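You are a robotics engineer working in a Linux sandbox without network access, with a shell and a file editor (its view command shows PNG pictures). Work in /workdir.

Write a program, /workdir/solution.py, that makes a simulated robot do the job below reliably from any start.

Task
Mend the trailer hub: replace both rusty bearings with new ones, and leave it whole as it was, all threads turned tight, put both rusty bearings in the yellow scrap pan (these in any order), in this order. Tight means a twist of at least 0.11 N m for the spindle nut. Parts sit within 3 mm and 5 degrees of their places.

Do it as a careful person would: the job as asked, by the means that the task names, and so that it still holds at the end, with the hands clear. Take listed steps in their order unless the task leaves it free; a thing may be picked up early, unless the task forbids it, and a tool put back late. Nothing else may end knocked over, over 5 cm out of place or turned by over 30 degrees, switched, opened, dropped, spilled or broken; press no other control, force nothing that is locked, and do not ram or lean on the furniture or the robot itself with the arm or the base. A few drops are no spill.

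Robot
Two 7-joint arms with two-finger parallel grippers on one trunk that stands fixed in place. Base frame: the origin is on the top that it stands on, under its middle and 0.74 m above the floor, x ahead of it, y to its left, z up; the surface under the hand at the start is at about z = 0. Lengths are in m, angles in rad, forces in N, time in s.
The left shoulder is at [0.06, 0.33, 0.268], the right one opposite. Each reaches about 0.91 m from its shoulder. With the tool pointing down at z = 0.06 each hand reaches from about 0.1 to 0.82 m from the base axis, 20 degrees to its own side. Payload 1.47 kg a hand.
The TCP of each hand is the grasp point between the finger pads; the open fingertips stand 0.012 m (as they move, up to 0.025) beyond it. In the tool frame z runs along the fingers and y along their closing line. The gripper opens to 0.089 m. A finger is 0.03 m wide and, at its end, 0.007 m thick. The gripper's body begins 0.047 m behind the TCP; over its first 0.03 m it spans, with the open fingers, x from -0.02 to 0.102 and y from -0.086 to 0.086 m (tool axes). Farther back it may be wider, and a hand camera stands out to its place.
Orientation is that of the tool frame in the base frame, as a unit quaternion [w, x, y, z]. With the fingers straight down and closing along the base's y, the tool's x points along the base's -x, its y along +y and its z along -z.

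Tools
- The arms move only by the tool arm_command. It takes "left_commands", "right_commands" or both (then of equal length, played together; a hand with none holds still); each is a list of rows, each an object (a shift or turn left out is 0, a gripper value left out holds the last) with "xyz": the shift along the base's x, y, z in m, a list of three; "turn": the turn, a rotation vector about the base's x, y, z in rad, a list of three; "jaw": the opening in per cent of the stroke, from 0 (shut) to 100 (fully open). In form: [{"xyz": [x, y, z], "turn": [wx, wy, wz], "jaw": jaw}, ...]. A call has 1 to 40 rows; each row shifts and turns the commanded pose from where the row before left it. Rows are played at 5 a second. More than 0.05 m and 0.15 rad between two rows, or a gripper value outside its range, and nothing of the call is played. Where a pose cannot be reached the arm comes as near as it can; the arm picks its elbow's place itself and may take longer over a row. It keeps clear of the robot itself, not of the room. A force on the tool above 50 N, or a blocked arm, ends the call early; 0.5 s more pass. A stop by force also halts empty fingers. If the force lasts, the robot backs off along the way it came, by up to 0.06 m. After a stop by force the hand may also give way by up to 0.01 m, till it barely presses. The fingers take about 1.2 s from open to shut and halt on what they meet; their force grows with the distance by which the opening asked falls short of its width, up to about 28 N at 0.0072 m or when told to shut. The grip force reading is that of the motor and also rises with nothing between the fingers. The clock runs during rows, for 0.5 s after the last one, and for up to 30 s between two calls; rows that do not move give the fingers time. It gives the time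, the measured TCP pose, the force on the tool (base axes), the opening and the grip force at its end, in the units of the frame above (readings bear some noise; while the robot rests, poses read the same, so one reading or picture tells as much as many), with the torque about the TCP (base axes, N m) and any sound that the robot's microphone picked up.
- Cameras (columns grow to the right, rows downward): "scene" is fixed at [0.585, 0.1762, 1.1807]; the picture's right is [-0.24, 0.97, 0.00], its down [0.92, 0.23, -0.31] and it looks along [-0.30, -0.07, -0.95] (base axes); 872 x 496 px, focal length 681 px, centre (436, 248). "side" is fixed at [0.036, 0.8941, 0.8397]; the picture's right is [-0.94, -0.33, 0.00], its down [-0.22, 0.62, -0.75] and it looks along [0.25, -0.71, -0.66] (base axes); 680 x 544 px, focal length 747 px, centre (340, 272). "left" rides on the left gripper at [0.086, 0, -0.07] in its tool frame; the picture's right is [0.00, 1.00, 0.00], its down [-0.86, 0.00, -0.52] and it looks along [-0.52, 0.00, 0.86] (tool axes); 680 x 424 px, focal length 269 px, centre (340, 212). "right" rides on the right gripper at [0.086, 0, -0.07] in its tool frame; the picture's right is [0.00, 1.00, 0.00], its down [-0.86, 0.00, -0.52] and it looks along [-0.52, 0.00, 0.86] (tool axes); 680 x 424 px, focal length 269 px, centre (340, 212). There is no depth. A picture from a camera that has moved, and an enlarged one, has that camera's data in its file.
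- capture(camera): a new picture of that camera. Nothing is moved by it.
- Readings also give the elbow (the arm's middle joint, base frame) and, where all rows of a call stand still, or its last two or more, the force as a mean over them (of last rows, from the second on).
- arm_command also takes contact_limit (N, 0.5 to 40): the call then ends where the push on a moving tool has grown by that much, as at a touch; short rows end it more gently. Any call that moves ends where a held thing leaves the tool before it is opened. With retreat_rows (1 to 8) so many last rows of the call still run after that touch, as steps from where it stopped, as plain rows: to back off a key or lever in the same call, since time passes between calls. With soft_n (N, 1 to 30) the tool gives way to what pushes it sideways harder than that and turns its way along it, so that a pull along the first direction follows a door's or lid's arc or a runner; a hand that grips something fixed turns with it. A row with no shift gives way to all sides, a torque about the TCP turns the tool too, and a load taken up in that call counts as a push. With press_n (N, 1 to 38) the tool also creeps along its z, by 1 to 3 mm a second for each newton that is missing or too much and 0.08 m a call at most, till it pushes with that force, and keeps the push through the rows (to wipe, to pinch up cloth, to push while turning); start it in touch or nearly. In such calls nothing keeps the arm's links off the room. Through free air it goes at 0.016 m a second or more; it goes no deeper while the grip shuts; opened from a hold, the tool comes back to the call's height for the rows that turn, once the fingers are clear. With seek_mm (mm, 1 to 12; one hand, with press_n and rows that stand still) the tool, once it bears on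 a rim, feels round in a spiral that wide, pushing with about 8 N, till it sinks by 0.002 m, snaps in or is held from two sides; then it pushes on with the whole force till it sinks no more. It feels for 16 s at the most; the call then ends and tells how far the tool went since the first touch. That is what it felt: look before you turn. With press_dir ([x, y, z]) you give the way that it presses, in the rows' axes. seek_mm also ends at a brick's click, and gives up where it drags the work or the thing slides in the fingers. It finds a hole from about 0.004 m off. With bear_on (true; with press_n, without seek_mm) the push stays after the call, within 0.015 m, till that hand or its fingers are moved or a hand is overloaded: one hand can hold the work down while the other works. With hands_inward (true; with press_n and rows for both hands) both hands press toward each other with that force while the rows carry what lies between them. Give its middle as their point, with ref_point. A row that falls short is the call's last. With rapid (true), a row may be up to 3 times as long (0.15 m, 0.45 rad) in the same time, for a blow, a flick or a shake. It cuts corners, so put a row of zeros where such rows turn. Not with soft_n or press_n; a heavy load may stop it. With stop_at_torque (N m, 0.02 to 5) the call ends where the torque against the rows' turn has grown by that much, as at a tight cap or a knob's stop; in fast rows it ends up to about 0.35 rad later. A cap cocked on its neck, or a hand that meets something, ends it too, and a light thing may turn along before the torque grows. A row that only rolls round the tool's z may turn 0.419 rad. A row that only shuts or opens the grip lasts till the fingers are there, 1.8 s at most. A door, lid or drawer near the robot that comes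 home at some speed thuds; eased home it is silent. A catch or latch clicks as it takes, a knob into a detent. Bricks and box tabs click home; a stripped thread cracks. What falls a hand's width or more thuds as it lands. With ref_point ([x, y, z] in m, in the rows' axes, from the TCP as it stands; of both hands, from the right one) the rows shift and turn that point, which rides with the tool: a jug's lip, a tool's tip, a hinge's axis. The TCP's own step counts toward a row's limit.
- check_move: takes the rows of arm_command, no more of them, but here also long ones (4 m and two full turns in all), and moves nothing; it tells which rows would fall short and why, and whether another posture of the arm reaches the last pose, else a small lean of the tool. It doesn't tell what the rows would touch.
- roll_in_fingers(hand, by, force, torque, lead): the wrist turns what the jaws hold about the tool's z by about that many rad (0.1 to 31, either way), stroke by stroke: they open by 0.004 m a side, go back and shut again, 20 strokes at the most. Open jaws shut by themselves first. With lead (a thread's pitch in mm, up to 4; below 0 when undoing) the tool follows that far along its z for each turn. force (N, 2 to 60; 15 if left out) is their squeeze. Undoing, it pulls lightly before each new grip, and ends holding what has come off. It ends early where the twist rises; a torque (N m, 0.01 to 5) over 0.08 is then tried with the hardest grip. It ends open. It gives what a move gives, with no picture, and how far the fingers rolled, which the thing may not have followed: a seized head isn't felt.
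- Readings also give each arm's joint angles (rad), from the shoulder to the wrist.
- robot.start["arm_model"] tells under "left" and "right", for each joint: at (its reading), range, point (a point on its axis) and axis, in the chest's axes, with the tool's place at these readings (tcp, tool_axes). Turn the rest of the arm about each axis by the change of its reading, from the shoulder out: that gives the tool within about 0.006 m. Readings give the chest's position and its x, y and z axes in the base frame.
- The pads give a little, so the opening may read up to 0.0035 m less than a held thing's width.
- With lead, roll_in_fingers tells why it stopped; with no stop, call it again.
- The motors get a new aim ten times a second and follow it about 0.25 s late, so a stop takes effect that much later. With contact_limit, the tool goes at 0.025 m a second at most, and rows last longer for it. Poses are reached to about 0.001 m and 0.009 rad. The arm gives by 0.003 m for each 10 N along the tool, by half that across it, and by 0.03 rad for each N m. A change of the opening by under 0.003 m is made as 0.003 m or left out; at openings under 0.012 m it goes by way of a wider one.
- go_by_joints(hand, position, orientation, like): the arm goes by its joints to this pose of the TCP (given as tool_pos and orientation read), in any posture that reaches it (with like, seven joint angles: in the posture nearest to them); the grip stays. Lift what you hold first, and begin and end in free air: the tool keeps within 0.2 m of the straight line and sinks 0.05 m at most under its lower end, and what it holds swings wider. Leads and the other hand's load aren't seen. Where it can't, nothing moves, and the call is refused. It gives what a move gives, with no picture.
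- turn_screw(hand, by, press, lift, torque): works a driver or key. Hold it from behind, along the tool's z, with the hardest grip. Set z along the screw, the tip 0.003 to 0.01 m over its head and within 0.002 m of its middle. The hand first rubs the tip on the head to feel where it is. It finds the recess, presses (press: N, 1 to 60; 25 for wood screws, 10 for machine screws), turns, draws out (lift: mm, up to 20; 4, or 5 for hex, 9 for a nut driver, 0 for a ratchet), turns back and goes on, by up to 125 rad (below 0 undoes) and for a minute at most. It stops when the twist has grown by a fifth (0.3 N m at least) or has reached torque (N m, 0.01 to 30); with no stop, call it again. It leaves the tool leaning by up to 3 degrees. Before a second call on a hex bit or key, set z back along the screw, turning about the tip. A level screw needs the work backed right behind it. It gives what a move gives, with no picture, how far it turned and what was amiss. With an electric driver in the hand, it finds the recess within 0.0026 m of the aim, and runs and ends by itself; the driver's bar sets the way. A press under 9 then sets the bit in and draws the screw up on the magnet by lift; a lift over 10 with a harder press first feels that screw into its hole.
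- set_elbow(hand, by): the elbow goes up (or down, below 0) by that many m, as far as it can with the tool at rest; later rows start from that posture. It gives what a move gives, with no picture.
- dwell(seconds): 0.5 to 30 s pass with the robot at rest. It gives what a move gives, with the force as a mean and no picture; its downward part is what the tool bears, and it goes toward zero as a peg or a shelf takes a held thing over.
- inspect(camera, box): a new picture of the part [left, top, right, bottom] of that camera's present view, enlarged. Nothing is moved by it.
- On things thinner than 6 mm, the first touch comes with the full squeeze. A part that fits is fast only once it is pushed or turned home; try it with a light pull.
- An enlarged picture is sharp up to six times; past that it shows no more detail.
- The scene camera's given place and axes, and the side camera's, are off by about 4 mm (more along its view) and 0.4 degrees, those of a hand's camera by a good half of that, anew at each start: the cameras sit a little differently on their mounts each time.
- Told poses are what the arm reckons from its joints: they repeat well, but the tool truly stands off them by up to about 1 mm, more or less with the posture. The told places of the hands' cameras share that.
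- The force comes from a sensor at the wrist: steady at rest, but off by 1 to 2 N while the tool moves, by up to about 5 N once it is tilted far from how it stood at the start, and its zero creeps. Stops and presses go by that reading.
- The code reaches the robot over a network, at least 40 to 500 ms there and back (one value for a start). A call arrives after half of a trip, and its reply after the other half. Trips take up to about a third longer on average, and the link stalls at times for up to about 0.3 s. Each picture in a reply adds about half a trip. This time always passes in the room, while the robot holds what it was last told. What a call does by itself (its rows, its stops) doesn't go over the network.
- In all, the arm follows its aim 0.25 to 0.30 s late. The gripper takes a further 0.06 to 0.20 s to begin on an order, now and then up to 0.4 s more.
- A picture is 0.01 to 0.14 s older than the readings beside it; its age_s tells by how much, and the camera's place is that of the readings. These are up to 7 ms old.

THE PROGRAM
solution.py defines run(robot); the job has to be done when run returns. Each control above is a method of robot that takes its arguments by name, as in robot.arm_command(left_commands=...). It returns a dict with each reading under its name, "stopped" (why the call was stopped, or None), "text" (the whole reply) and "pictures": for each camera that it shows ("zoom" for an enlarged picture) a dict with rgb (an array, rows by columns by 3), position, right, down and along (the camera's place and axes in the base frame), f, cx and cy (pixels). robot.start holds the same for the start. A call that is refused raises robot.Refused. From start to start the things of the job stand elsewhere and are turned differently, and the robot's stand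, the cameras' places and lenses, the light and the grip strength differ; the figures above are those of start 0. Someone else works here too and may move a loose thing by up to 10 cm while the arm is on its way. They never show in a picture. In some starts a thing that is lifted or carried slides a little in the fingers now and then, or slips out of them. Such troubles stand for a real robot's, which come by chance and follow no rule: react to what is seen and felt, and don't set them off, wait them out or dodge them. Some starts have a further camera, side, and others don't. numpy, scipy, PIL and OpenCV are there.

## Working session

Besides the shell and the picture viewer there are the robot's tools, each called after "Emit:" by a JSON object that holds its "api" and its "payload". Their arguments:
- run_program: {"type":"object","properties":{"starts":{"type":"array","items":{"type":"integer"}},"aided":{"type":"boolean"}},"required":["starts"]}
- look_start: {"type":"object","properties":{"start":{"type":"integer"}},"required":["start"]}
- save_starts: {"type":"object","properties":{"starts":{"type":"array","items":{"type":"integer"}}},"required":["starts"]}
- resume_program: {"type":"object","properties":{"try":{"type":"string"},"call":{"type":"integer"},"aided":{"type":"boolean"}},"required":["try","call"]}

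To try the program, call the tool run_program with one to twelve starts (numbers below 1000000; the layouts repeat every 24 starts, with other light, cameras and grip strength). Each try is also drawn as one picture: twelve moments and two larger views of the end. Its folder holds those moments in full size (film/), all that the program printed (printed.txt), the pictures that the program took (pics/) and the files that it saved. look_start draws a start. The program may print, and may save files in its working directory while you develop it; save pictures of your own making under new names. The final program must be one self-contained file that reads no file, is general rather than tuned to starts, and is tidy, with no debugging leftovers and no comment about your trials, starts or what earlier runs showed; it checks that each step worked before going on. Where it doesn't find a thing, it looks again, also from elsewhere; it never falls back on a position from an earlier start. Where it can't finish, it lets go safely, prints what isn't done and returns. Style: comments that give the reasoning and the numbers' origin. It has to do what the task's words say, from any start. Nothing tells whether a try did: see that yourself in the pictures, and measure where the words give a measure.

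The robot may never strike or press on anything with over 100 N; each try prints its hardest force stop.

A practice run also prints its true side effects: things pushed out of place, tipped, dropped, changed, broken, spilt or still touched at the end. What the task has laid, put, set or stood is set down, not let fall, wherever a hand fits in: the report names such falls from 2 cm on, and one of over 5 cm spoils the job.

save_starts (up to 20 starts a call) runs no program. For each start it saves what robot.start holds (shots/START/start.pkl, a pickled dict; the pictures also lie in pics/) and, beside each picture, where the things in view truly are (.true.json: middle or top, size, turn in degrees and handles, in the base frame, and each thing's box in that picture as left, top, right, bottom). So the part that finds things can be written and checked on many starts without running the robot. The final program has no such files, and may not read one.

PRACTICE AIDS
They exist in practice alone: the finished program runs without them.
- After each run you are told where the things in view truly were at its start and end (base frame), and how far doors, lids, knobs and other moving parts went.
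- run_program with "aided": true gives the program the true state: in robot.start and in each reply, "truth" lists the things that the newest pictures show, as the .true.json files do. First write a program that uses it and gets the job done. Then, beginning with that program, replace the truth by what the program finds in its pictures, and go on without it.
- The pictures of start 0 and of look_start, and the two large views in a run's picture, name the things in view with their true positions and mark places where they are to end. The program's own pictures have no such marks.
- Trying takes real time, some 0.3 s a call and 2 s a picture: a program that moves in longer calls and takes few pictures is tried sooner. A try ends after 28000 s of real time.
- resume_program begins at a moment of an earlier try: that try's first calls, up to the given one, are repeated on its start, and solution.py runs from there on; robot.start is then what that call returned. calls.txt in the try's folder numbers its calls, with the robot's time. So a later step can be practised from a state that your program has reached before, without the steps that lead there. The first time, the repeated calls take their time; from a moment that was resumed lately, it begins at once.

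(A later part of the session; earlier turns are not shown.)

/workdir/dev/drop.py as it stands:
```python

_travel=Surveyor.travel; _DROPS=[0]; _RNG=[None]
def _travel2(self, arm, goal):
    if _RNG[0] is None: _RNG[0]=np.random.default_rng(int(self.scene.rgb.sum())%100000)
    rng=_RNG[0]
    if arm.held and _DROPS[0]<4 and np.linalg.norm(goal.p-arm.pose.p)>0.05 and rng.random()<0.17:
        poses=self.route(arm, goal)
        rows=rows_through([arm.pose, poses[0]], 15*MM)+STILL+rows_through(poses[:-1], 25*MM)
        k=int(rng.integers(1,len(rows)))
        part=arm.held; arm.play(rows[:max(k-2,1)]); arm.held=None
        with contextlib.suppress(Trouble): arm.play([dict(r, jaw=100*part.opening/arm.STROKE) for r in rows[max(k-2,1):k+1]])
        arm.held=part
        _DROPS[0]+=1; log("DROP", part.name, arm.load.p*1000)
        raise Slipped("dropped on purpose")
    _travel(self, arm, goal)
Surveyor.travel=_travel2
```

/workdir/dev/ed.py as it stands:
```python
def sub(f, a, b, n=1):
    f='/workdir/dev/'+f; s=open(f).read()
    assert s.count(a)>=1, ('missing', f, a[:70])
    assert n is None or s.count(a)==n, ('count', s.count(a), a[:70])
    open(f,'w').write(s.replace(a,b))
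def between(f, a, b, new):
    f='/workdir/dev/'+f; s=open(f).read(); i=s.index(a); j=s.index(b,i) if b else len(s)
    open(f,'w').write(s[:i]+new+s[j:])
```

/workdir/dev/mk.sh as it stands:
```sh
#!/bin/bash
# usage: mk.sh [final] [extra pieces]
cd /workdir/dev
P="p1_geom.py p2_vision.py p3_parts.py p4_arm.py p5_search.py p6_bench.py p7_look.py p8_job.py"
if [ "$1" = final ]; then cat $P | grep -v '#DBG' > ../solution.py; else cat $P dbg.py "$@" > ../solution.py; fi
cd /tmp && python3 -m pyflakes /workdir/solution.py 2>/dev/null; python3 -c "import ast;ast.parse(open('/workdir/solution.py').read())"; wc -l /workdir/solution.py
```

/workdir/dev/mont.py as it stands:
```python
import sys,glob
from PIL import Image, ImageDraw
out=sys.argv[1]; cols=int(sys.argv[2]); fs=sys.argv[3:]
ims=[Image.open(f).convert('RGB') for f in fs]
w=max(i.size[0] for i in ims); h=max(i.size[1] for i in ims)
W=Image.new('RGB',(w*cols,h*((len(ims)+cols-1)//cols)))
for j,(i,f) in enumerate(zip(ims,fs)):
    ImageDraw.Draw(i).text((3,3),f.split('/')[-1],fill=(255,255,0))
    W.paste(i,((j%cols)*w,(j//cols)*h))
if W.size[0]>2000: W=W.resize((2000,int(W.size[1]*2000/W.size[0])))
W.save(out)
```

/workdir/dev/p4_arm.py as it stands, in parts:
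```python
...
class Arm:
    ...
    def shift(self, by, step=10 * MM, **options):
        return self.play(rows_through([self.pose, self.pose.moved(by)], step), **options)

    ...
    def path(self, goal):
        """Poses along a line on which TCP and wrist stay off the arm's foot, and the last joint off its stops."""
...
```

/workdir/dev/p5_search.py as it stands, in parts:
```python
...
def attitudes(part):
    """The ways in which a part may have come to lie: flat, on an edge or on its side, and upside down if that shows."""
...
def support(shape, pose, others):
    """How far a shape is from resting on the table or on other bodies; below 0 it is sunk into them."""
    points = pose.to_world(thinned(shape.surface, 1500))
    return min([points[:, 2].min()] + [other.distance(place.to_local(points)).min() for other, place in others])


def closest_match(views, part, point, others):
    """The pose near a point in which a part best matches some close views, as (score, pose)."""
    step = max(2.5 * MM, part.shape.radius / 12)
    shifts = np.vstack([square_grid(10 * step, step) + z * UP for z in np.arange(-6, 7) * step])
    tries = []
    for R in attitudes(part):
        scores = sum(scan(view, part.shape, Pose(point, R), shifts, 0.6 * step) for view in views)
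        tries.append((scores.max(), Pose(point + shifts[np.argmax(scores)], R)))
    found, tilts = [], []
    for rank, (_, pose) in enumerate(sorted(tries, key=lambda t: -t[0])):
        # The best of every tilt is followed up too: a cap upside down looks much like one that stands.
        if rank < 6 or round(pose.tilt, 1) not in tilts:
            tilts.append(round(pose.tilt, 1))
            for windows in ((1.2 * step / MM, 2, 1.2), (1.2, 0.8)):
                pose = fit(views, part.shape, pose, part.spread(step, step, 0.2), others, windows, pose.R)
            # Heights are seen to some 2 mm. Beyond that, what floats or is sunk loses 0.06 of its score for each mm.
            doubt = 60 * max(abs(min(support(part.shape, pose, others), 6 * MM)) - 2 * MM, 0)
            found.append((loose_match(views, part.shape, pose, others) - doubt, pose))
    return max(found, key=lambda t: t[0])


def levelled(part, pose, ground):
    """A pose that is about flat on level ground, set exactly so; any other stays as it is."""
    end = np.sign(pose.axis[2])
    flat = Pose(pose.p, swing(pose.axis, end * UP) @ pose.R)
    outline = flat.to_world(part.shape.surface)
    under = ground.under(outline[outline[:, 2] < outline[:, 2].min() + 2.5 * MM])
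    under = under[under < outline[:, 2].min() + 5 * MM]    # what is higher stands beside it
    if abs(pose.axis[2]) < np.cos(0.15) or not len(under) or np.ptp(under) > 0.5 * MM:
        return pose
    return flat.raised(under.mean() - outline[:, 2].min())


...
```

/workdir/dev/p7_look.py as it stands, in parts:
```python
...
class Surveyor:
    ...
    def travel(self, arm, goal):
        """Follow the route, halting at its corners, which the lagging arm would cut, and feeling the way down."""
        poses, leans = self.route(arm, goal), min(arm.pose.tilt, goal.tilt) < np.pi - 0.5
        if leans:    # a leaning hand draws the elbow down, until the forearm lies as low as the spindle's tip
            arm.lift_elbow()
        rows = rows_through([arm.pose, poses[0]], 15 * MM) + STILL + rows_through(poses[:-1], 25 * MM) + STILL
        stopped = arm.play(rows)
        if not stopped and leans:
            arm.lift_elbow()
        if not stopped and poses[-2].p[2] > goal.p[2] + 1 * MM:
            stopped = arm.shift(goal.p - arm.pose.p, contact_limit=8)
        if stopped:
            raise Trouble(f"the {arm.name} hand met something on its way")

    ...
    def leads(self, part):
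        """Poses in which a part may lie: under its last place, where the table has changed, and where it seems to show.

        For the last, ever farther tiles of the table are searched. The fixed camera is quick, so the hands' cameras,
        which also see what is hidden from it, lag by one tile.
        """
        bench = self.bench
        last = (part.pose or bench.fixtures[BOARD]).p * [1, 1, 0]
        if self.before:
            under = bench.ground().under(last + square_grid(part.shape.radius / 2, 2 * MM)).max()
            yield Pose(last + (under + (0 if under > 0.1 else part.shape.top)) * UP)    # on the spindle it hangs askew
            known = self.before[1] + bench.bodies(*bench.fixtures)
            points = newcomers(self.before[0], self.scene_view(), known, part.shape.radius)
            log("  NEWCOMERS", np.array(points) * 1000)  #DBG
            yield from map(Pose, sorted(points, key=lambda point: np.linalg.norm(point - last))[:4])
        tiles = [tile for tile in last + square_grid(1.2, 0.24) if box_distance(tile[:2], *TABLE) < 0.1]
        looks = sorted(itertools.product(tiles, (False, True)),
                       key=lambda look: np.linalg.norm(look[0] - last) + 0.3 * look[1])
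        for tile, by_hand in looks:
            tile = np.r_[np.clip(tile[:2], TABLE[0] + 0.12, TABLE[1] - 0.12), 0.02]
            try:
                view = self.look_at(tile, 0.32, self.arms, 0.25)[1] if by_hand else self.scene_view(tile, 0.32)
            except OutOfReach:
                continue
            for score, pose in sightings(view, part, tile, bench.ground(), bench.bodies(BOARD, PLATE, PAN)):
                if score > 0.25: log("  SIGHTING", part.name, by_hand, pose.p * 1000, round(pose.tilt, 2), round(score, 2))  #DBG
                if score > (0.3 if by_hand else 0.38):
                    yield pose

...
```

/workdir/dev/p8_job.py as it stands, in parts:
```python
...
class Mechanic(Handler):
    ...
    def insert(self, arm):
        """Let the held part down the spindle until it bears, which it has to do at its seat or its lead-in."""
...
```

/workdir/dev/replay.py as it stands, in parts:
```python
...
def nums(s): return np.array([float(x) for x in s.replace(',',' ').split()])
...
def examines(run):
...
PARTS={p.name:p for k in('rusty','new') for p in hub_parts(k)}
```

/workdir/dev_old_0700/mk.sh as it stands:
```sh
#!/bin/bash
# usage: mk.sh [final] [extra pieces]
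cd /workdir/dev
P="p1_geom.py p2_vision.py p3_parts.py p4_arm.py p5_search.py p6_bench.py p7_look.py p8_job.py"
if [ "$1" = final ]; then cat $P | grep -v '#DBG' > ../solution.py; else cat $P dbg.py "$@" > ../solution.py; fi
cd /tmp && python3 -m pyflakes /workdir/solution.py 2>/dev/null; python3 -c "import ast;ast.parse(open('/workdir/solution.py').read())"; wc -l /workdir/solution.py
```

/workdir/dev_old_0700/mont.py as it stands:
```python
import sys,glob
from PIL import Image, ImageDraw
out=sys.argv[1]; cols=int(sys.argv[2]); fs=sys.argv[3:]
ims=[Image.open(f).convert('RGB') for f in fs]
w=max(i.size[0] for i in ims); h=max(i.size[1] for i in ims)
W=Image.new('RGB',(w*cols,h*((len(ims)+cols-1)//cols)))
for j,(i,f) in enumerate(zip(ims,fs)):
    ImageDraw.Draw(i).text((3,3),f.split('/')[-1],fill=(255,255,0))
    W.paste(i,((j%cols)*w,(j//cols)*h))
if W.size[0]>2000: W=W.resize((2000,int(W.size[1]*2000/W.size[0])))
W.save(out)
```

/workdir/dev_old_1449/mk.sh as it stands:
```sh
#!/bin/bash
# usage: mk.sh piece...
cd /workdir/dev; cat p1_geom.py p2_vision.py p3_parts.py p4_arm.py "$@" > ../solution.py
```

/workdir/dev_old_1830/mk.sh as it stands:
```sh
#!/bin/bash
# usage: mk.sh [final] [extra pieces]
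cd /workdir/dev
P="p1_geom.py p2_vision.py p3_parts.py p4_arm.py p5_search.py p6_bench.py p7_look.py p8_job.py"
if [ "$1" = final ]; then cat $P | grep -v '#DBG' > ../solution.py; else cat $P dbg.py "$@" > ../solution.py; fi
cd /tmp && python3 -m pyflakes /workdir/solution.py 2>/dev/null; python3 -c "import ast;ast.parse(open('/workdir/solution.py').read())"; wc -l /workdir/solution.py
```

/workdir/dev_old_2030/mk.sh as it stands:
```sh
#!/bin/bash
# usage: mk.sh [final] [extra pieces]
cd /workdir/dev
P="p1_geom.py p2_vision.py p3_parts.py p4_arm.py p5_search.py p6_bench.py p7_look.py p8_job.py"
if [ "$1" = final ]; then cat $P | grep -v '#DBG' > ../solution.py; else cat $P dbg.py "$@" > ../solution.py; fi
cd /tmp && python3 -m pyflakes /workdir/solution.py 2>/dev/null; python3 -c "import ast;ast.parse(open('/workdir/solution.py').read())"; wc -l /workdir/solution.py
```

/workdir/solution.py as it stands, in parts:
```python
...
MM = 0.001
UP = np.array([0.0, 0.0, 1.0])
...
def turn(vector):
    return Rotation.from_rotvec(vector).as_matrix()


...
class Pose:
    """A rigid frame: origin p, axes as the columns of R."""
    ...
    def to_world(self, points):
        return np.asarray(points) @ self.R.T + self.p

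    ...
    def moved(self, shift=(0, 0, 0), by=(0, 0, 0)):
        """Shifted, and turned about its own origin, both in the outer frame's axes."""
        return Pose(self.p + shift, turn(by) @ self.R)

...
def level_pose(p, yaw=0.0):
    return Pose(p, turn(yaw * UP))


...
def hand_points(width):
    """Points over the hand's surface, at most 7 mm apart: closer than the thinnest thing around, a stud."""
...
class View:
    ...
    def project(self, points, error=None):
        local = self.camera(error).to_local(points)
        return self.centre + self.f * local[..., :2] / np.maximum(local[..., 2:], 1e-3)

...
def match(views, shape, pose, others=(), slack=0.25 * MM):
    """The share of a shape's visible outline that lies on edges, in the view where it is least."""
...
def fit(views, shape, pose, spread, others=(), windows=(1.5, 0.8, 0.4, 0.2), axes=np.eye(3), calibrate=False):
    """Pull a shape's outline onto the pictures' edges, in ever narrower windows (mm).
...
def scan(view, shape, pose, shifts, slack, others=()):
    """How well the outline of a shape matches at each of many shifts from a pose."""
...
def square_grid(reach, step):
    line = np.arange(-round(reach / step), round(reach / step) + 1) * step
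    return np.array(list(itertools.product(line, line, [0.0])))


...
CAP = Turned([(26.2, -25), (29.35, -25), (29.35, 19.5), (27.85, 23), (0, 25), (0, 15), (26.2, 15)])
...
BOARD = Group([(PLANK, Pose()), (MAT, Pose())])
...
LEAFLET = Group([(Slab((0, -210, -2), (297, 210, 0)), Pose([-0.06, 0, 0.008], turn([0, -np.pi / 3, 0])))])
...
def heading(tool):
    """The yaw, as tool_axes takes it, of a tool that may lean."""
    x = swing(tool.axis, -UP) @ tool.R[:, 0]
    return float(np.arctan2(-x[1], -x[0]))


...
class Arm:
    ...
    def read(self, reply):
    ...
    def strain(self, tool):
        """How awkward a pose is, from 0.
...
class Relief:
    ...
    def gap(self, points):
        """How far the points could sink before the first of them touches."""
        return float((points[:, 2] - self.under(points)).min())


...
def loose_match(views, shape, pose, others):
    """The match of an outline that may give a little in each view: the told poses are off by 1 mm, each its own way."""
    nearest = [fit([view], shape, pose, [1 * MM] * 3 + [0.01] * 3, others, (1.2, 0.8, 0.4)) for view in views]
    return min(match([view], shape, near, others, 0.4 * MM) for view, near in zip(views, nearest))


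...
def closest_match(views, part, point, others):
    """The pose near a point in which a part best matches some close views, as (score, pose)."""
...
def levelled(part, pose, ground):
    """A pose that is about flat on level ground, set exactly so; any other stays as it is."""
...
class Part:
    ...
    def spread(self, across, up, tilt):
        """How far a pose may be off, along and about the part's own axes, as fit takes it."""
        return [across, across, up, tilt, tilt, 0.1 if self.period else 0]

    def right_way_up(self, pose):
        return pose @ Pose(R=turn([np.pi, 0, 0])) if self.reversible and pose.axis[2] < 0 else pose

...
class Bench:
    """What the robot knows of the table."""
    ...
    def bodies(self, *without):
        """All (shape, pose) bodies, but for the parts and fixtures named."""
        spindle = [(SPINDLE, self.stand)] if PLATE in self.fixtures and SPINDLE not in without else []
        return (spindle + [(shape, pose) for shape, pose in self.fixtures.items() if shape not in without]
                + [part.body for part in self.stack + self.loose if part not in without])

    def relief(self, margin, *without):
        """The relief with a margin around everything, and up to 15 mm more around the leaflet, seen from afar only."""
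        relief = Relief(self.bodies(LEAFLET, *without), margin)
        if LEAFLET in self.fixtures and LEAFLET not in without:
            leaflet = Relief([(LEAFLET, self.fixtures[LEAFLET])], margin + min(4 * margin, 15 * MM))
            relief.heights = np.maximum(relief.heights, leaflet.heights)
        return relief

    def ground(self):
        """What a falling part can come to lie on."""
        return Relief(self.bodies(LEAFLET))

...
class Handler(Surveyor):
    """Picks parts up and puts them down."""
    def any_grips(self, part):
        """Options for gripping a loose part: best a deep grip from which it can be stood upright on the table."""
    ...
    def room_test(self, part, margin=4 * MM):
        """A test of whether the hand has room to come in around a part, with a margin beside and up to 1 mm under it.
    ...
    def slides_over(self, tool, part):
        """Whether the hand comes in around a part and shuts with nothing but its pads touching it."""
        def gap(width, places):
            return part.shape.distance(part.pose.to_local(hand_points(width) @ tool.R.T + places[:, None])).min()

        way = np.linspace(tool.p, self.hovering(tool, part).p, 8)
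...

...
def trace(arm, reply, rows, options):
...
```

```bash
cd /workdir; cat > /tmp/t40.py <<'EOF'
import os,time,pickle; os.chdir('/tmp')
exec(open('/workdir/solution.py').read()); exec(open('/workdir/dev/tools.py').read()); exec(open('/workdir/dev/replay.py').read())
E=[e for e in examines('042_start130') if e['name']=='dust cap' and abs(e['old'][1]-1.57)<0.1]
print(len(E))
for e in E[:4]: print(e['point'],e['old'],e['truth'])
N=[e for e in examines('042_start142') if e['name']=='spindle nut'][-1]
os.system('python3 /workdir/dev/mont.py /tmp/m.png 2 '+' '.join([f for e in E[:2] for f in e['files']]+N['files']))
part=PARTS['dust cap']
for e in E[:4]:
    s,p=closest_match(e['views'],part,e['point'],e['others'])
    q=p@Pose(R=turn([np.pi,0,0]))
    step=2.5*MM
    shifts=np.vstack([square_grid(4 * step, step) + z * UP for z in np.arange(-1, 2) * step])
    sc=sum(scan(v,part.shape,q,shifts,0.6*step) for v in e['views']); q=q.moved(shifts[np.argmax(sc)])
    for windows in ((3,2,1.2),(1.2,.8)): q=fit(e['views'],part.shape,q,part.spread(step,step,0.2),e['others'],windows,q.R)
    print(round(s,2),p.p,p.axis,'| flipped',round(loose_match(e['views'],part.shape,q,e['others']),2),q.p,q.axis, sc.max())
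EOF
python3 /tmp/t40.py
```

```text
18
[0.2964 0.0773 0.042 ] (array([0.2975, 0.0898, 0.047 ]), 1.568, 0.39) (array([ 0.363, -0.034,  0.042]), 180.0)
[0.2974 0.0777 0.042 ] (array([0.2855, 0.081 , 0.0478]), 1.571, 0.38) (array([ 0.363, -0.034,  0.042]), 180.0)
[0.2979 0.0779 0.042 ] (array([0.2862, 0.084 , 0.0482]), 1.574, 0.37) (array([ 0.363, -0.034,  0.042]), 180.0)
[0.2974 0.0779 0.042 ] (array([0.2868, 0.0859, 0.0482]), 1.568, 0.37) (array([0.288, 0.083, 0.047]), 90.0)
0.39 [0.2975 0.0898 0.047 ] [0.2615 0.9652 0.0025] | flipped 0.68 [0.2969 0.0878 0.0472] [-0.2676 -0.9635  0.0026] 1.4225492
0.38 [0.2855 0.081  0.0478] [-0.9691  0.2465 -0.0007] | flipped 0.65 [0.2878 0.0803 0.0469] [ 0.9672 -0.2539  0.0082] 1.2150136
0.37 [0.2862 0.084  0.0482] [-0.967   0.2549 -0.0033] | flipped 0.65 [0.2884 0.0833 0.0472] [ 0.9648 -0.2629  0.0056] 1.1156085
0.37 [0.2868 0.0859 0.0482] [-0.962   0.2729  0.0026] | flipped 0.66 [0.2888 0.0853 0.0471] [ 0.9621 -0.2726  0.0056] 1.2457328
```

View /tmp/m.png

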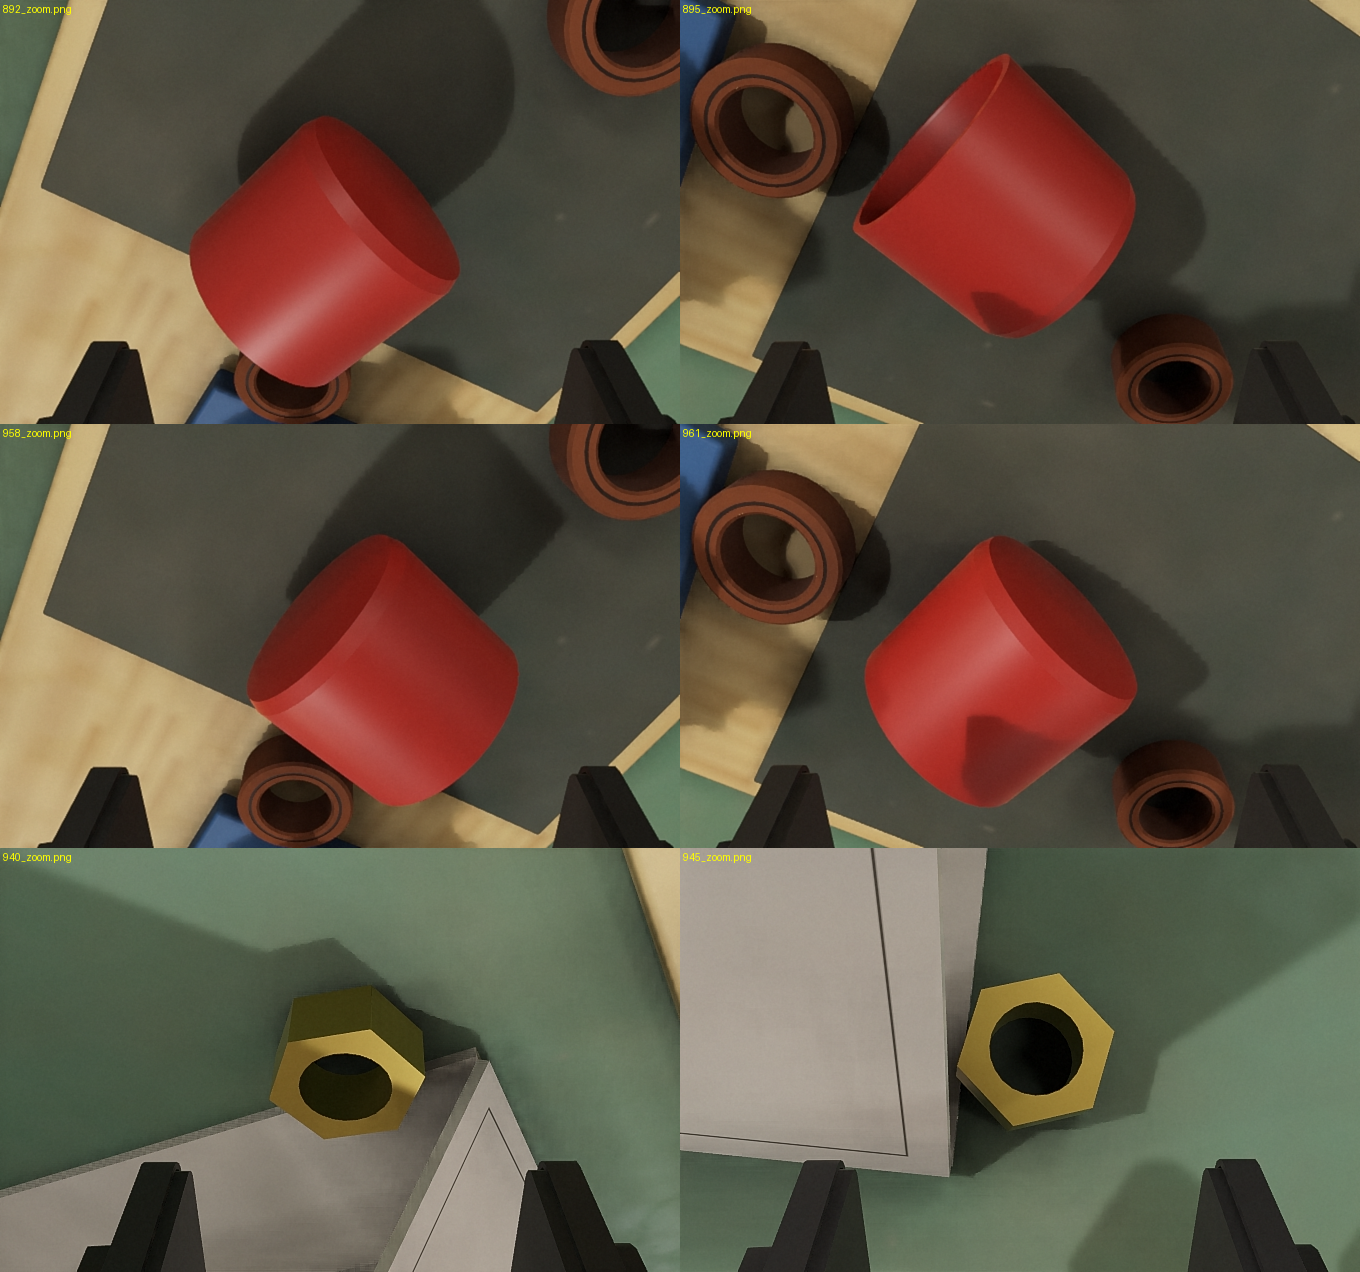

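```bash
cd /workdir; cat > /tmp/e3.py <<'EOF'
import sys; sys.path.insert(0,'/workdir/dev')
from ed import *
between('p5_search.py','def closest_match','def levelled','''def closest_match(views, part, point, others):
    """The pose near a point in which a part best matches some close views, as (score, pose)."""
    step = max(2.5 * MM, part.shape.radius / 12)
    shifts = np.vstack([square_grid(10 * step, step) + z * UP for z in np.arange(-6, 7) * step])

    def scanned(R):
        scores = sum(scan(view, part.shape, Pose(point, R), shifts, 0.6 * step) for view in views)
        return scores.max(), Pose(point + shifts[np.argmax(scores)], R)

    def refined(pose):
        for windows in ((1.2 * step / MM, 2, 1.2), (1.2, 0.8)):
            pose = fit(views, part.shape, pose, part.spread(step, step, 0.2), others, windows, pose.R)
        # Heights are seen to some 2 mm. Beyond that, what floats or is sunk loses 0.06 of its score for each mm.
        doubt = 60 * max(abs(min(support(part.shape, pose, others), 6 * MM)) - 2 * MM, 0)
        return loose_match(views, part.shape, pose, others) - doubt, pose

    # At the scan's coarseness many attitudes look alike, so the best of every tilt is followed up too.
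    found, tilts = [], []
    for rank, (_, pose) in enumerate(sorted(map(scanned, attitudes(part)), key=lambda t: -t[0])):
        if rank < 6 or round(pose.tilt, 1) not in tilts:
            tilts.append(round(pose.tilt, 1))
            found.append(refined(pose))
    best = max(found, key=lambda t: t[0])
    if part.reversible:
        return best
    # The cap's outline is nearly the same end for end.
    return max(best, refined(scanned(best[1].R @ turn([np.pi, 0, 0]))[1]), key=lambda t: t[0])


''')
sub('p7_look.py','''            stopped = arm.shift(goal.p - arm.pose.p, contact_limit=8)
''','''            stopped = arm.shift(goal.p - arm.pose.p, 3 * MM, contact_limit=8)
''')
EOF
python3 /tmp/e3.py; dev/mk.sh drop.py; python3 /tmp/t40.py | tail -4; cat /tmp/t23.py
```

```text
2156 /workdir/solution.py
0.68 [0.2969 0.0878 0.0472] [-0.2676 -0.9635  0.0026] | flipped 0.39 [0.2975 0.0898 0.047 ] [0.2615 0.9652 0.0025] 1.2031238
0.65 [0.2878 0.0803 0.0469] [ 0.9672 -0.2539  0.0082] | flipped 0.38 [0.2855 0.081  0.0478] [-0.9691  0.2465 -0.0007] 1.3379023
0.65 [0.2884 0.0833 0.0472] [ 0.9648 -0.2629  0.0056] | flipped 0.37 [0.2862 0.084  0.0482] [-0.967   0.2549 -0.0033] 1.302906
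0.66 [0.2888 0.0853 0.0471] [ 0.9621 -0.2726  0.0056] | flipped 0.36 [0.2868 0.0859 0.0482] [-0.962   0.2729  0.0026] 1.3453774
import os,time,pickle; os.chdir('/tmp')
exec(open('/workdir/solution.py').read()); exec(open('/workdir/dev/tools.py').read()); exec(open('/workdir/dev/replay.py').read())
class A(Arm):
    def __init__(s,side):
        s.name='left' if side>0 else 'right'; s.side=side; s.foot=np.array([0.06,0.33*side]); s.posts=np.array([s.foot,s.foot*[1,-1],(0,0)])
for run,name in (('035_start88','spacer'),('035_start93','spacer'),('032_start52','spacer')):
    E=[e for e in examines(run) if e['name']==name and np.linalg.norm(e['truth'][0]-e['point'])<0.03]
    if not E: print(run,'none'); continue
    e=E[-1]; part=PARTS[name]
    H=Handler.__new__(Handler); H.bench=Bench()
    for l in open(f'/workdir/runs/{run}/trace.txt'):
        m=re.match(r'FIXTURE (\w+) \[(.*?)\] (\S+)',l)
        if m: H.bench.fixtures[globals()[m[1]]]=level_pose(nums(m[2]),float(m[3]))
    for k,v in e['others']:
        if k is BOARD: H.bench.fixtures[BOARD]=v
    t=time.time(); s,pose=closest_match(e['views'],part,e['point'],H.bench.bodies()); pose=levelled(part,part.right_way_up(pose),H.bench.ground())
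    print(run,name,'score %.2f'%s,pose.p*1000,'tilt %.2f'%pose.tilt,pose.axis,'truth',e['truth'],'t %.1f'%(time.time()-t))
    H.bench.found(part,pose,H.bench.loose)
    t=time.time(); opts=H.any_grips(part); print('  options',len(opts),'t %.1f'%(time.time()-t))
    for margin in (4,2,0):
        t=time.time(); f=H.room_test(part,margin*MM); arm=A(1)
        ok=[(c+arm.strain(T),T) for c,T in opts if f(T)]; n=len(ok)
        ok=list(itertools.islice((o for o in sorted(ok,key=lambda o:o[0]) if H.slides_over(o[1],part)),3))
        print('  margin',margin,n,'t %.1f'%(time.time()-t),[(round(c,2),'tilt %.2f side %.2f'%(np.pi-T.tilt,T.R[2,1]),'res %.2f'%part.uprighting(T.inverse()@pose)[1],'bite %.1f'%(1000*part.bite(T.inverse()@pose))) for c,T in ok])
```

```bash
cd /workdir; cat > /tmp/t41.py <<'EOF'
import os,time,pickle; os.chdir('/tmp')
exec(open('/workdir/solution.py').read()); exec(open('/workdir/dev/tools.py').read()); exec(open('/workdir/dev/replay.py').read())
class A(Arm):
    def __init__(s,side):
        s.name='left' if side>0 else 'right'; s.side=side; s.foot=np.array([0.06,0.33*side]); s.posts=np.array([s.foot,s.foot*[1,-1],(0,0)])
run,name='042_start142','spindle nut'
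e=[e for e in examines(run) if e['name']==name][-1]; part=PARTS[name]
H=Handler.__new__(Handler); H.bench=Bench()
for l in open(f'/workdir/runs/{run}/trace.txt'):
    m=re.match(r'FIXTURE (\w+) \[(.*?)\] (\S+)',l)
    if m: H.bench.fixtures[globals()[m[1]]]=level_pose(nums(m[2]),float(m[3]))
for k,v in e['others']:
    if k is BOARD: H.bench.fixtures[BOARD]=v
s,pose=closest_match(e['views'],part,e['point'],H.bench.bodies()); pose=levelled(part,part.right_way_up(pose),H.bench.ground())
print(s,pose.p,pose.tilt,pose.yaw)
H.bench.found(part,pose,H.bench.loose)
L=H.bench.fixtures[LEAFLET]
for v in e['views']:
    print(v.project(L.to_world(LEAFLET.members[0][1].to_world(np.array([[0,-.21,0],[0.03,-.21,0],[0,-.18,0]])))))
opts=H.any_grips(part); print(len(opts))
for margin in (4,2,0):
    f=H.room_test(part,margin*MM)
    ok=[(c,T) for c,T in opts if f(T)]; ok2=[o for o in ok if H.slides_over(o[1],part)]
    print(margin,len(ok),len(ok2),[(round(c,2),T.p,round(heading(T),2),round(np.pi-T.tilt,2),round(A(1).strain(T),2),round(A(-1).strain(T),2)) for c,T in sorted(ok2,key=lambda o:o[0])[:4]])
rel=H.bench.relief(0,part)
g=sorted([(min(rel.gap(T.to_world(hand_points(part.width))),rel.gap(T.to_world(hand_points(part.opening)))),i) for i,(c,T) in enumerate(opts)],reverse=True)[:8]
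for x,i in g: T=opts[i][1]; print(round(x*1000,1),T.p,round(heading(T),2),round(np.pi-T.tilt,2))
EOF
python3 /tmp/t41.py; grep -c check runs/042_start142/trace.txt
```

```text
0.7918868660926819 [ 0.4574 -0.0381  0.0075] 2.1073424255447017e-08 -1.3253736618575593
[[463.5868 216.2122]
 [407.611  328.4505]
 [499.5603 290.5326]]
[[286.6198 309.9134]
 [286.7318 223.4937]
 [150.9804 295.8228]]
918
4 0 0 []
2 0 0 []
0 0 0 []
-22.9 [ 0.4495 -0.0458  0.0352] 0.77 0.0
-26.8 [ 0.4457 -0.0494  0.0307] -2.37 0.4
-26.8 [ 0.4457 -0.0494  0.0307] 0.77 0.4
-27.2 [ 0.4495 -0.0458  0.0309] 0.77 0.0
-27.7 [ 0.4456 -0.0495  0.0241] -2.37 0.78
-27.7 [ 0.4425 -0.0525  0.0199] -2.37 0.78
-27.8 [ 0.4512 -0.0441  0.0319] -2.37 0.78
-28.9 [ 0.4495 -0.0458  0.0292] 0.77 0.0
0
```

```bash
cd /workdir; cat > /tmp/e4.py <<'EOF'
import sys; sys.path.insert(0,'/workdir/dev')
from ed import *
sub('p7_look.py','''            yield from map(Pose, sorted(points, key=lambda point: np.linalg.norm(point - last))[:4])
''','''            yield from map(Pose, sorted(points, key=lambda point: np.linalg.norm(point - last))[:4])
        # The other searches pass over what is known, and the cap's top is flat enough for a part to stay on it.
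        yield from [Pose(cap.pose.p + (CAP.top + part.shape.top) * UP) for cap in bench.loose if cap.shape is CAP]
''')
EOF
python3 /tmp/e4.py; dev/mk.sh drop.py; grep -A1 -H "FIRMER" runs/042*/trace.txt | grep -v "    t" | cut -c1-100;  grep -H "SANK" runs/042*/trace.txt | awk '{k=$2" "$3; v=$NF; if(!(k in lo)||v<lo[k])lo[k]=v; if(!(k in hi)||v>hi[k])hi[k]=v} END{for(k in lo)print k,lo[k],hi[k]}'
cat > /tmp/t42.py <<'EOF'
import os,time,pickle; os.chdir('/tmp')
exec(open('/workdir/solution.py').read()); exec(open('/workdir/dev/tools.py').read()); exec(open('/workdir/dev/replay.py').read())
e=[e for e in examines('042_start136') if e['name']=='dust cap'][1]
cap=(CAP,Pose([0.2296,-0.0756,0.042]))
print(closest_match(e['views'],PARTS['washer'],cap[1].p+0.028*UP,e['others']+[cap])[0])
for n in ('spindle nut','rusty outer bearing','new outer bearing','spacer'):
    s,p=closest_match(e['views'],PARTS[n],cap[1].p+(0.025+PARTS[n].shape.top)*UP,e['others']+[cap]); print(n,round(s,2),p.p)
# a bare cap: any false finds on it?
for run in ('042_start130','042_start142','041_start130','042_start131','042_start71','042_start140'):
  for e in examines(run):
    if e['name']=='dust cap' and e['old'][1]<0.05 and e['old'][2]>0.5:
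        cap=(CAP,Pose(e['old'][0]))
        print(run,[(n[:9],round(closest_match(e['views'],PARTS[n],cap[1].p+(0.025+PARTS[n].shape.top)*UP,e['others']+[cap])[0],2)) for n in ('washer','spindle nut','new outer bearing','spacer','hub body')]); break
EOF
python3 /tmp/t42.py
```

```text
2158 /workdir/solution.py
dust cap 0.1 1.2
spacer True -0.8 0.1
washer True -2.1 0.0
new inner -1.5 -0.1
new outer -0.8 0.3
hub body -0.7 0.1
spindle nut 7.2 8.3
0.7733284831047058
spindle nut 0.09 [ 0.2416 -0.0746  0.0794]
rusty outer bearing 0.1 [ 0.2357 -0.0707  0.0611]
new outer bearing 0.1 [ 0.2357 -0.0707  0.0611]
spacer 0.1 [ 0.2421 -0.0779  0.0591]
042_start71 [('washer', np.float64(-0.11)), ('spindle n', np.float64(-0.1)), ('new outer', np.float64(-0.06)), ('spacer', 0.0), ('hub body', np.float64(0.02))]
042_start140 [('washer', np.float64(-0.06)), ('spindle n', 0.09), ('new outer', np.float64(-0.08)), ('spacer', 0.12), ('hub body', np.float64(-0.03))]
```

```bash
cd /workdir; dev/mk.sh final; awk 'length>120{print FILENAME":"FNR": "length}' solution.py; grep -n "log(\|spy(\|trace(\|truth\|open(\|DBG" solution.py; cp solution.py /workdir/final_v1.py; rm -rf runs/038*/pics runs/039*/pics; df -h /workdir | tail -1
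```

```text
2080 /workdir/solution.py
391:        image = cv2.GaussianBlur(np.log(self.rgb.astype(np.float32) + 30), (0, 0), 1.2)
930:    change = np.subtract(*[np.log(cv2.blur(view.rgb, (3, 3)).astype(np.float32) + 20) for view in (after, before)])
/dev/vda        252G  5.0G   77G   7% /
```

Emit:
{"api": "run_program", "payload": {"starts": [200,201,202,203,204,205,206,207,208,209,210,211]}}

```text
start 200: the program ran to its end; ended at 1721 s after 800 calls; force stops 0; side effects: none; picture: runs/043_start200/film.png
truly, at the start (base frame, m): new blue bearing middle [0.201, -0.05, 0.026], turned -3.0 degrees; new blue bearing middle [0.331, -0.243, 0.024], turned 123.0 degrees; hub body middle [0.24, 0.25, 0.1], turned -90.0 degrees; dust cap middle [0.24, 0.25, 0.144], turned -90.0 degrees; yellow scrap pan inside top [0.54, -0.27, 0.004], turned -90.0 degrees; hub leaflet middle [0.539, 0.103, 0.133], turned -91.0 degrees; axle stand middle [0.24, 0.25, 0.085], turned -90.0 degrees; hub board middle [0.28, 0.0, 0.009], turned -90.0 degrees; charger switch middle [0.88, 0.102, 0.387], turned to -0.0 degrees (shut 0.0, open 50.0)
truly, at the end (base frame, m): new blue bearing middle [0.239, 0.251, 0.076], turned -79.0 degrees; new blue bearing middle [0.239, 0.251, 0.128], turned 164.0 degrees; hub body middle [0.239, 0.251, 0.1], turned -91.0 degrees; dust cap middle [0.239, 0.251, 0.144], turned -75.0 degrees; rusty bearing middle [0.543, -0.295, 0.013], turned -120.0 degrees; rusty bearing middle [0.541, -0.238, 0.013], turned -74.0 degrees; yellow scrap pan inside top [0.54, -0.27, 0.004], turned -90.0 degrees
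truly, parts that move: charger switch turns from 0 (shut) to 50 (open) degrees: -0 at the start, -0 to -0 on the way, -0 at the end
The hub is mended and both rusty bearings are in the pan.

start 201: the program ran to its end; ended at 1805 s after 833 calls; force stops 0; side effects: none; picture: runs/043_start201/film.png
truly, at the start (base frame, m): new blue bearing middle [0.207, 0.043, 0.026], turned 165.0 degrees; new blue bearing middle [0.223, -0.068, 0.026], turned 66.0 degrees; hub body middle [0.24, 0.3, 0.1], turned -90.0 degrees; dust cap middle [0.24, 0.3, 0.144], turned -90.0 degrees; yellow scrap pan inside top [0.54, -0.22, 0.004], turned -90.0 degrees; hub board middle [0.28, 0.05, 0.009], turned -90.0 degrees; axle stand middle [0.24, 0.3, 0.085], turned -90.0 degrees; hub leaflet middle [0.514, 0.261, 0.133], turned -89.0 degrees
truly, at the end (base frame, m): new blue bearing middle [0.24, 0.3, 0.076], turned -107.0 degrees; new blue bearing middle [0.24, 0.3, 0.128], turned 130.0 degrees; hub body middle [0.24, 0.3, 0.1], turned -92.0 degrees; dust cap middle [0.24, 0.3, 0.144], turned -59.0 degrees; rusty bearing middle [0.541, -0.244, 0.013], turned 150.0 degrees; rusty bearing middle [0.541, -0.187, 0.013], turned -105.0 degrees; yellow scrap pan inside top [0.54, -0.22, 0.004], turned -90.0 degrees
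The hub is mended and both rusty bearings are in the pan.

start 202: the program ran to its end; ended at 1590 s after 793 calls; force stops 0; side effects: none; picture: runs/043_start202/film.png
truly, at the start (base frame, m): new blue bearing middle [0.305, -0.317, 0.024], turned 161.0 degrees; new blue bearing middle [0.333, -0.143, 0.026], turned 137.0 degrees; hub body middle [0.24, 0.25, 0.1], turned -90.0 degrees; dust cap middle [0.24, 0.25, 0.144], turned -90.0 degrees; yellow scrap pan inside top [0.54, -0.27, 0.004], turned -90.0 degrees; hub leaflet middle [0.513, 0.175, 0.133], turned -90.0 degrees; axle stand middle [0.24, 0.25, 0.085], turned -90.0 degrees; hub board middle [0.28, 0.0, 0.009], turned -90.0 degrees; yellow scrap pan middle [0.54, -0.27, 0.014], turned -90.0 degrees
truly, at the end (base frame, m): new blue bearing middle [0.24, 0.25, 0.128], turned -154.0 degrees; new blue bearing middle [0.241, 0.25, 0.076], turned 142.0 degrees; hub body middle [0.241, 0.25, 0.1], turned -91.0 degrees; dust cap middle [0.241, 0.25, 0.144], turned -74.0 degrees; rusty bearing middle [0.54, -0.293, 0.013], turned -165.0 degrees; rusty bearing middle [0.54, -0.237, 0.013], turned -75.0 degrees; yellow scrap pan inside top [0.54, -0.27, 0.004], turned -90.0 degrees
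Trouble: the new inner bearing is not where it was.
The hub is mended and both rusty bearings are in the pan.

start 203: the program ran to its end; ended at 2125 s after 1075 calls; force stops 0; side effects: none; picture: runs/043_start203/film.png
truly, at the start (base frame, m): new blue bearing middle [0.254, -0.128, 0.026], turned -29.0 degrees; new blue bearing middle [0.16, -0.234, 0.019], turned 76.0 degrees; hub body middle [0.24, 0.25, 0.1], turned -90.0 degrees; dust cap middle [0.24, 0.25, 0.144], turned -90.0 degrees; yellow scrap pan inside top [0.54, -0.27, 0.004], turned -90.0 degrees; axle stand middle [0.24, 0.25, 0.085], turned -90.0 degrees; hub board middle [0.28, 0.0, 0.009], turned -90.0 degrees; hub leaflet middle [0.559, 0.22, 0.133], turned -97.0 degrees; yellow scrap pan middle [0.54, -0.27, 0.014], turned -90.0 degrees
truly, at the end (base frame, m): new blue bearing middle [0.24, 0.249, 0.076], turned -114.0 degrees; new blue bearing middle [0.24, 0.249, 0.128], turned 107.0 degrees; hub body middle [0.239, 0.249, 0.1], turned -93.0 degrees; dust cap middle [0.239, 0.249, 0.144], turned -54.0 degrees; rusty bearing middle [0.54, -0.296, 0.013], turned -120.0 degrees; rusty bearing middle [0.54, -0.237, 0.013], turned -75.0 degrees; yellow scrap pan inside top [0.54, -0.27, 0.004], turned -90.0 degrees
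Trouble: the new inner bearing left the fingers.
Trouble: the new inner bearing left the fingers.
Trouble: the new inner bearing left the fingers.
Trouble: the spindle nut left the fingers.
Trouble: the dust cap left the fingers.
The hub is mended and both rusty bearings are in the pan.

start 204: the program ran to its end; ended at 1565 s after 886 calls; force stops 0; side effects: none; picture: runs/043_start204/film.png
truly, at the start (base frame, m): new blue bearing middle [0.218, 0.105, 0.026], turned 163.0 degrees; new blue bearing middle [0.293, -0.225, 0.024], turned -112.0 degrees; hub body middle [0.24, 0.25, 0.1], turned -90.0 degrees; dust cap middle [0.24, 0.25, 0.144], turned -90.0 degrees; yellow scrap pan inside top [0.54, -0.27, 0.004], turned -90.0 degrees; hub leaflet middle [0.517, 0.112, 0.133], turned -89.0 degrees; axle stand middle [0.24, 0.25, 0.085], turned -90.0 degrees; hub board middle [0.28, 0.0, 0.009], turned -90.0 degrees
truly, at the end (base frame, m): new blue bearing middle [0.241, 0.25, 0.076], turned 57.0 degrees; new blue bearing middle [0.241, 0.25, 0.128], turned -63.0 degrees; hub body middle [0.241, 0.25, 0.1], turned -93.0 degrees; dust cap middle [0.241, 0.25, 0.144], turned -60.0 degrees; rusty bearing middle [0.542, -0.295, 0.013], turned -165.0 degrees; rusty bearing middle [0.541, -0.239, 0.013], turned -75.0 degrees; yellow scrap pan inside top [0.54, -0.27, 0.004], turned -90.0 degrees
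The hub is mended and both rusty bearings are in the pan.

start 205: the program ran to its end; ended at 1579 s after 838 calls; force stops 0; side effects: none; picture: runs/043_start205/film.png
truly, at the start (base frame, m): new blue bearing middle [0.239, -0.261, 0.024], turned -80.0 degrees; new blue bearing middle [0.218, -0.335, 0.024], turned -42.0 degrees; hub body middle [0.24, 0.25, 0.1], turned -90.0 degrees; dust cap middle [0.24, 0.25, 0.144], turned -90.0 degrees; yellow scrap pan inside top [0.54, -0.27, 0.004], turned -90.0 degrees; hub board middle [0.28, 0.0, 0.009], turned -90.0 degrees; axle stand middle [0.24, 0.25, 0.085], turned -90.0 degrees; yellow scrap pan middle [0.54, -0.27, 0.014], turned -90.0 degrees; hub leaflet middle [0.573, 0.256, 0.133], turned -89.0 degrees
truly, at the end (base frame, m): new blue bearing middle [0.241, 0.25, 0.076], turned -65.0 degrees; new blue bearing middle [0.24, 0.25, 0.128], turned 13.0 degrees; hub body middle [0.24, 0.251, 0.1], turned -92.0 degrees; dust cap middle [0.24, 0.251, 0.144], turned -72.0 degrees; rusty bearing middle [0.548, -0.294, 0.013], turned -120.0 degrees; rusty bearing middle [0.539, -0.237, 0.013], turned -75.0 degrees; yellow scrap pan inside top [0.54, -0.27, 0.004], turned -90.0 degrees
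Trouble: the spacer is not where it was.
The hub is mended and both rusty bearings are in the pan.

start 206: the program ran to its end; ended at 1611 s after 840 calls; force stops 0; side effects: none; picture: runs/043_start206/film.png
truly, at the start (base frame, m): new blue bearing middle [0.207, -0.091, 0.026], turned 68.0 degrees; new blue bearing middle [0.311, -0.164, 0.024], turned -166.0 degrees; hub body middle [0.24, 0.25, 0.1], turned -90.0 degrees; dust cap middle [0.24, 0.25, 0.144], turned -90.0 degrees; yellow scrap pan inside top [0.54, -0.27, 0.004], turned -90.0 degrees; hub leaflet middle [0.528, 0.26, 0.133], turned -82.0 degrees; axle stand middle [0.24, 0.25, 0.085], turned -90.0 degrees; hub board middle [0.28, 0.0, 0.009], turned -90.0 degrees; yellow scrap pan middle [0.54, -0.27, 0.014], turned -90.0 degrees
truly, at the end (base frame, m): new blue bearing middle [0.24, 0.249, 0.076], turned -7.0 degrees; new blue bearing middle [0.24, 0.25, 0.128], turned -124.0 degrees; hub body middle [0.241, 0.249, 0.1], turned -92.0 degrees; dust cap middle [0.241, 0.249, 0.144], turned -74.0 degrees; rusty bearing middle [0.541, -0.295, 0.013], turned -165.0 degrees; rusty bearing middle [0.541, -0.238, 0.013], turned -75.0 degrees; yellow scrap pan inside top [0.54, -0.27, 0.004], turned -90.0 degrees
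The hub is mended and both rusty bearings are in the pan.

start 207: the program ran to its end; ended at 1798 s after 988 calls; force stops 0; side effects: none; picture: runs/043_start207/film.png
truly, at the start (base frame, m): new blue bearing middle [0.197, 0.039, 0.026], turned -9.0 degrees; new blue bearing middle [0.159, -0.259, 0.018], turned 101.0 degrees; hub body middle [0.24, 0.25, 0.1], turned -90.0 degrees; dust cap middle [0.24, 0.25, 0.144], turned -90.0 degrees; yellow scrap pan inside top [0.54, -0.27, 0.004], turned -90.0 degrees; axle stand middle [0.24, 0.25, 0.085], turned -90.0 degrees; hub leaflet middle [0.511, 0.209, 0.133], turned -91.0 degrees; yellow scrap pan middle [0.54, -0.27, 0.014], turned -90.0 degrees
truly, at the end (base frame, m): new blue bearing middle [0.24, 0.249, 0.076], turned -100.0 degrees; new blue bearing middle [0.24, 0.249, 0.128], turned 101.0 degrees; hub body middle [0.24, 0.249, 0.1], turned 179.0 degrees; dust cap middle [0.24, 0.249, 0.144], turned -60.0 degrees; rusty bearing middle [0.542, -0.294, 0.013], turned -120.0 degrees; rusty bearing middle [0.54, -0.238, 0.013], turned -61.0 degrees; yellow scrap pan inside top [0.54, -0.27, 0.004], turned -90.0 degrees
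Trouble: the hub body does not go down to its seat.
Trouble: the new outer bearing left the fingers.
The hub is mended and both rusty bearings are in the pan.

start 208: the program ran to its end; ended at 1600 s after 827 calls; force stops 0; side effects: none; picture: runs/043_start208/film.png
truly, at the start (base frame, m): new blue bearing middle [0.199, 0.071, 0.026], turned 155.0 degrees; new blue bearing middle [0.293, -0.223, 0.024], turned -139.0 degrees; hub body middle [0.24, 0.25, 0.1], turned -90.0 degrees; dust cap middle [0.24, 0.25, 0.144], turned -90.0 degrees; yellow scrap pan inside top [0.54, -0.27, 0.004], turned -90.0 degrees; axle stand middle [0.24, 0.25, 0.085], turned -90.0 degrees; hub leaflet middle [0.559, 0.217, 0.133], turned -95.0 degrees; hub board middle [0.28, 0.0, 0.009], turned -90.0 degrees
truly, at the end (base frame, m): new blue bearing middle [0.241, 0.249, 0.076], turned 49.0 degrees; new blue bearing middle [0.241, 0.25, 0.128], turned -98.0 degrees; hub body middle [0.241, 0.249, 0.1], turned -93.0 degrees; dust cap middle [0.241, 0.249, 0.144], turned -45.0 degrees; rusty bearing middle [0.544, -0.292, 0.013], turned -164.0 degrees; rusty bearing middle [0.543, -0.236, 0.013], turned -89.0 degrees; yellow scrap pan inside top [0.54, -0.27, 0.004], turned -90.0 degrees
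The hub is mended and both rusty bearings are in the pan.

start 209: the program ran to its end; ended at 1786 s after 899 calls; force stops 0; side effects: none; picture: runs/043_start209/film.png
truly, at the start (base frame, m): new blue bearing middle [0.258, -0.318, 0.024], turned -63.0 degrees; new blue bearing middle [0.235, -0.098, 0.026], turned 69.0 degrees; hub body middle [0.24, 0.25, 0.1], turned -90.0 degrees; dust cap middle [0.24, 0.25, 0.144], turned -90.0 degrees; yellow scrap pan inside top [0.54, -0.27, 0.004], turned -90.0 degrees; hub leaflet middle [0.529, 0.22, 0.133], turned -94.0 degrees; axle stand middle [0.24, 0.25, 0.085], turned -90.0 degrees; hub board middle [0.28, 0.0, 0.009], turned -90.0 degrees
truly, at the end (base frame, m): new blue bearing middle [0.241, 0.25, 0.128], turned 22.0 degrees; new blue bearing middle [0.242, 0.25, 0.076], turned -24.0 degrees; hub body middle [0.242, 0.25, 0.1], turned -93.0 degrees; dust cap middle [0.242, 0.25, 0.144], turned -74.0 degrees; rusty bearing middle [0.543, -0.293, 0.013], turned -120.0 degrees; rusty bearing middle [0.545, -0.236, 0.013], turned -90.0 degrees; yellow scrap pan inside top [0.54, -0.27, 0.004], turned -90.0 degrees
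The hub is mended and both rusty bearings are in the pan.

start 210: the program ran to its end; ended at 6013 s after 2583 calls; force stops 0; side effects: none; picture: runs/043_start210/film.png
truly, at the start (base frame, m): new blue bearing middle [0.161, 0.005, 0.02], turned 64.0 degrees; new blue bearing middle [0.254, -0.168, 0.024], turned -143.0 degrees; hub body middle [0.24, 0.35, 0.1], turned -90.0 degrees; dust cap middle [0.24, 0.35, 0.144], turned -90.0 degrees; yellow scrap pan inside top [0.54, -0.17, 0.004], turned -90.0 degrees; hub board middle [0.28, 0.1, 0.009], turned -90.0 degrees
truly, at the end (base frame, m): new blue bearing middle [0.161, 0.005, 0.019], turned 63.0 degrees; new blue bearing middle [0.254, -0.168, 0.024], turned -143.0 degrees; hub body middle [0.239, 0.351, 0.1], turned -90.0 degrees; thrust washer middle [0.239, 0.345, 0.152], turned -90.0 degrees; spindle nut middle [0.341, 0.196, 0.025], turned 43.0 degrees; dust cap middle [0.342, 0.117, 0.042], turned -90.0 degrees; rusty bearing middle [0.239, 0.35, 0.128], turned -90.0 degrees; yellow scrap pan inside top [0.54, -0.17, 0.004], turned -90.0 degrees
Trouble: the washer left the fingers.
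Trouble: the washer is not to be found.
Trouble: the washer is not to be found.
Trouble: the washer is not to be found.
Trouble: the washer is not to be found.
Trouble: the washer is not to be found.
Trouble: the washer is not to be found.
Trouble: the washer is not to be found.
Giving up: the washer is not to be found.
Not done: taking the washer off; taking the rusty outer bearing off; taking the hub body off; taking the spacer off; taking the rusty inner bearing off; fitting the new inner bearing; fitting the spacer; fitting the hub body; fitting the new outer bearing; fitting the washer; fitting the spindle nut; fitting the dust cap; putting the rusty inner bearing in the pan; putting the rusty outer bearing in the pan; a last look at the pan, with the hands drawn back

start 211: the program ran to its end; ended at 1539 s after 827 calls; force stops 0; side effects: none; picture: runs/043_start211/film.png
truly, at the start (base frame, m): new blue bearing middle [0.236, -0.102, 0.026], turned 8.0 degrees; new blue bearing middle [0.335, -0.266, 0.024], turned 158.0 degrees; hub body middle [0.24, 0.25, 0.1], turned -90.0 degrees; dust cap middle [0.24, 0.25, 0.144], turned -90.0 degrees; yellow scrap pan inside top [0.54, -0.27, 0.004], turned -90.0 degrees; axle stand middle [0.24, 0.25, 0.085], turned -90.0 degrees; hub leaflet middle [0.53, 0.199, 0.133], turned -86.0 degrees
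truly, at the end (base frame, m): new blue bearing middle [0.238, 0.25, 0.076], turned 21.0 degrees; new blue bearing middle [0.239, 0.25, 0.128], turned -163.0 degrees; hub body middle [0.238, 0.251, 0.1], turned -93.0 degrees; dust cap middle [0.238, 0.251, 0.144], turned -73.0 degrees; rusty bearing middle [0.545, -0.294, 0.013], turned -119.0 degrees; rusty bearing middle [0.542, -0.237, 0.013], turned -75.0 degrees; yellow scrap pan inside top [0.54, -0.27, 0.004], turned -90.0 degrees
The hub is mended and both rusty bearings are in the pan.
```

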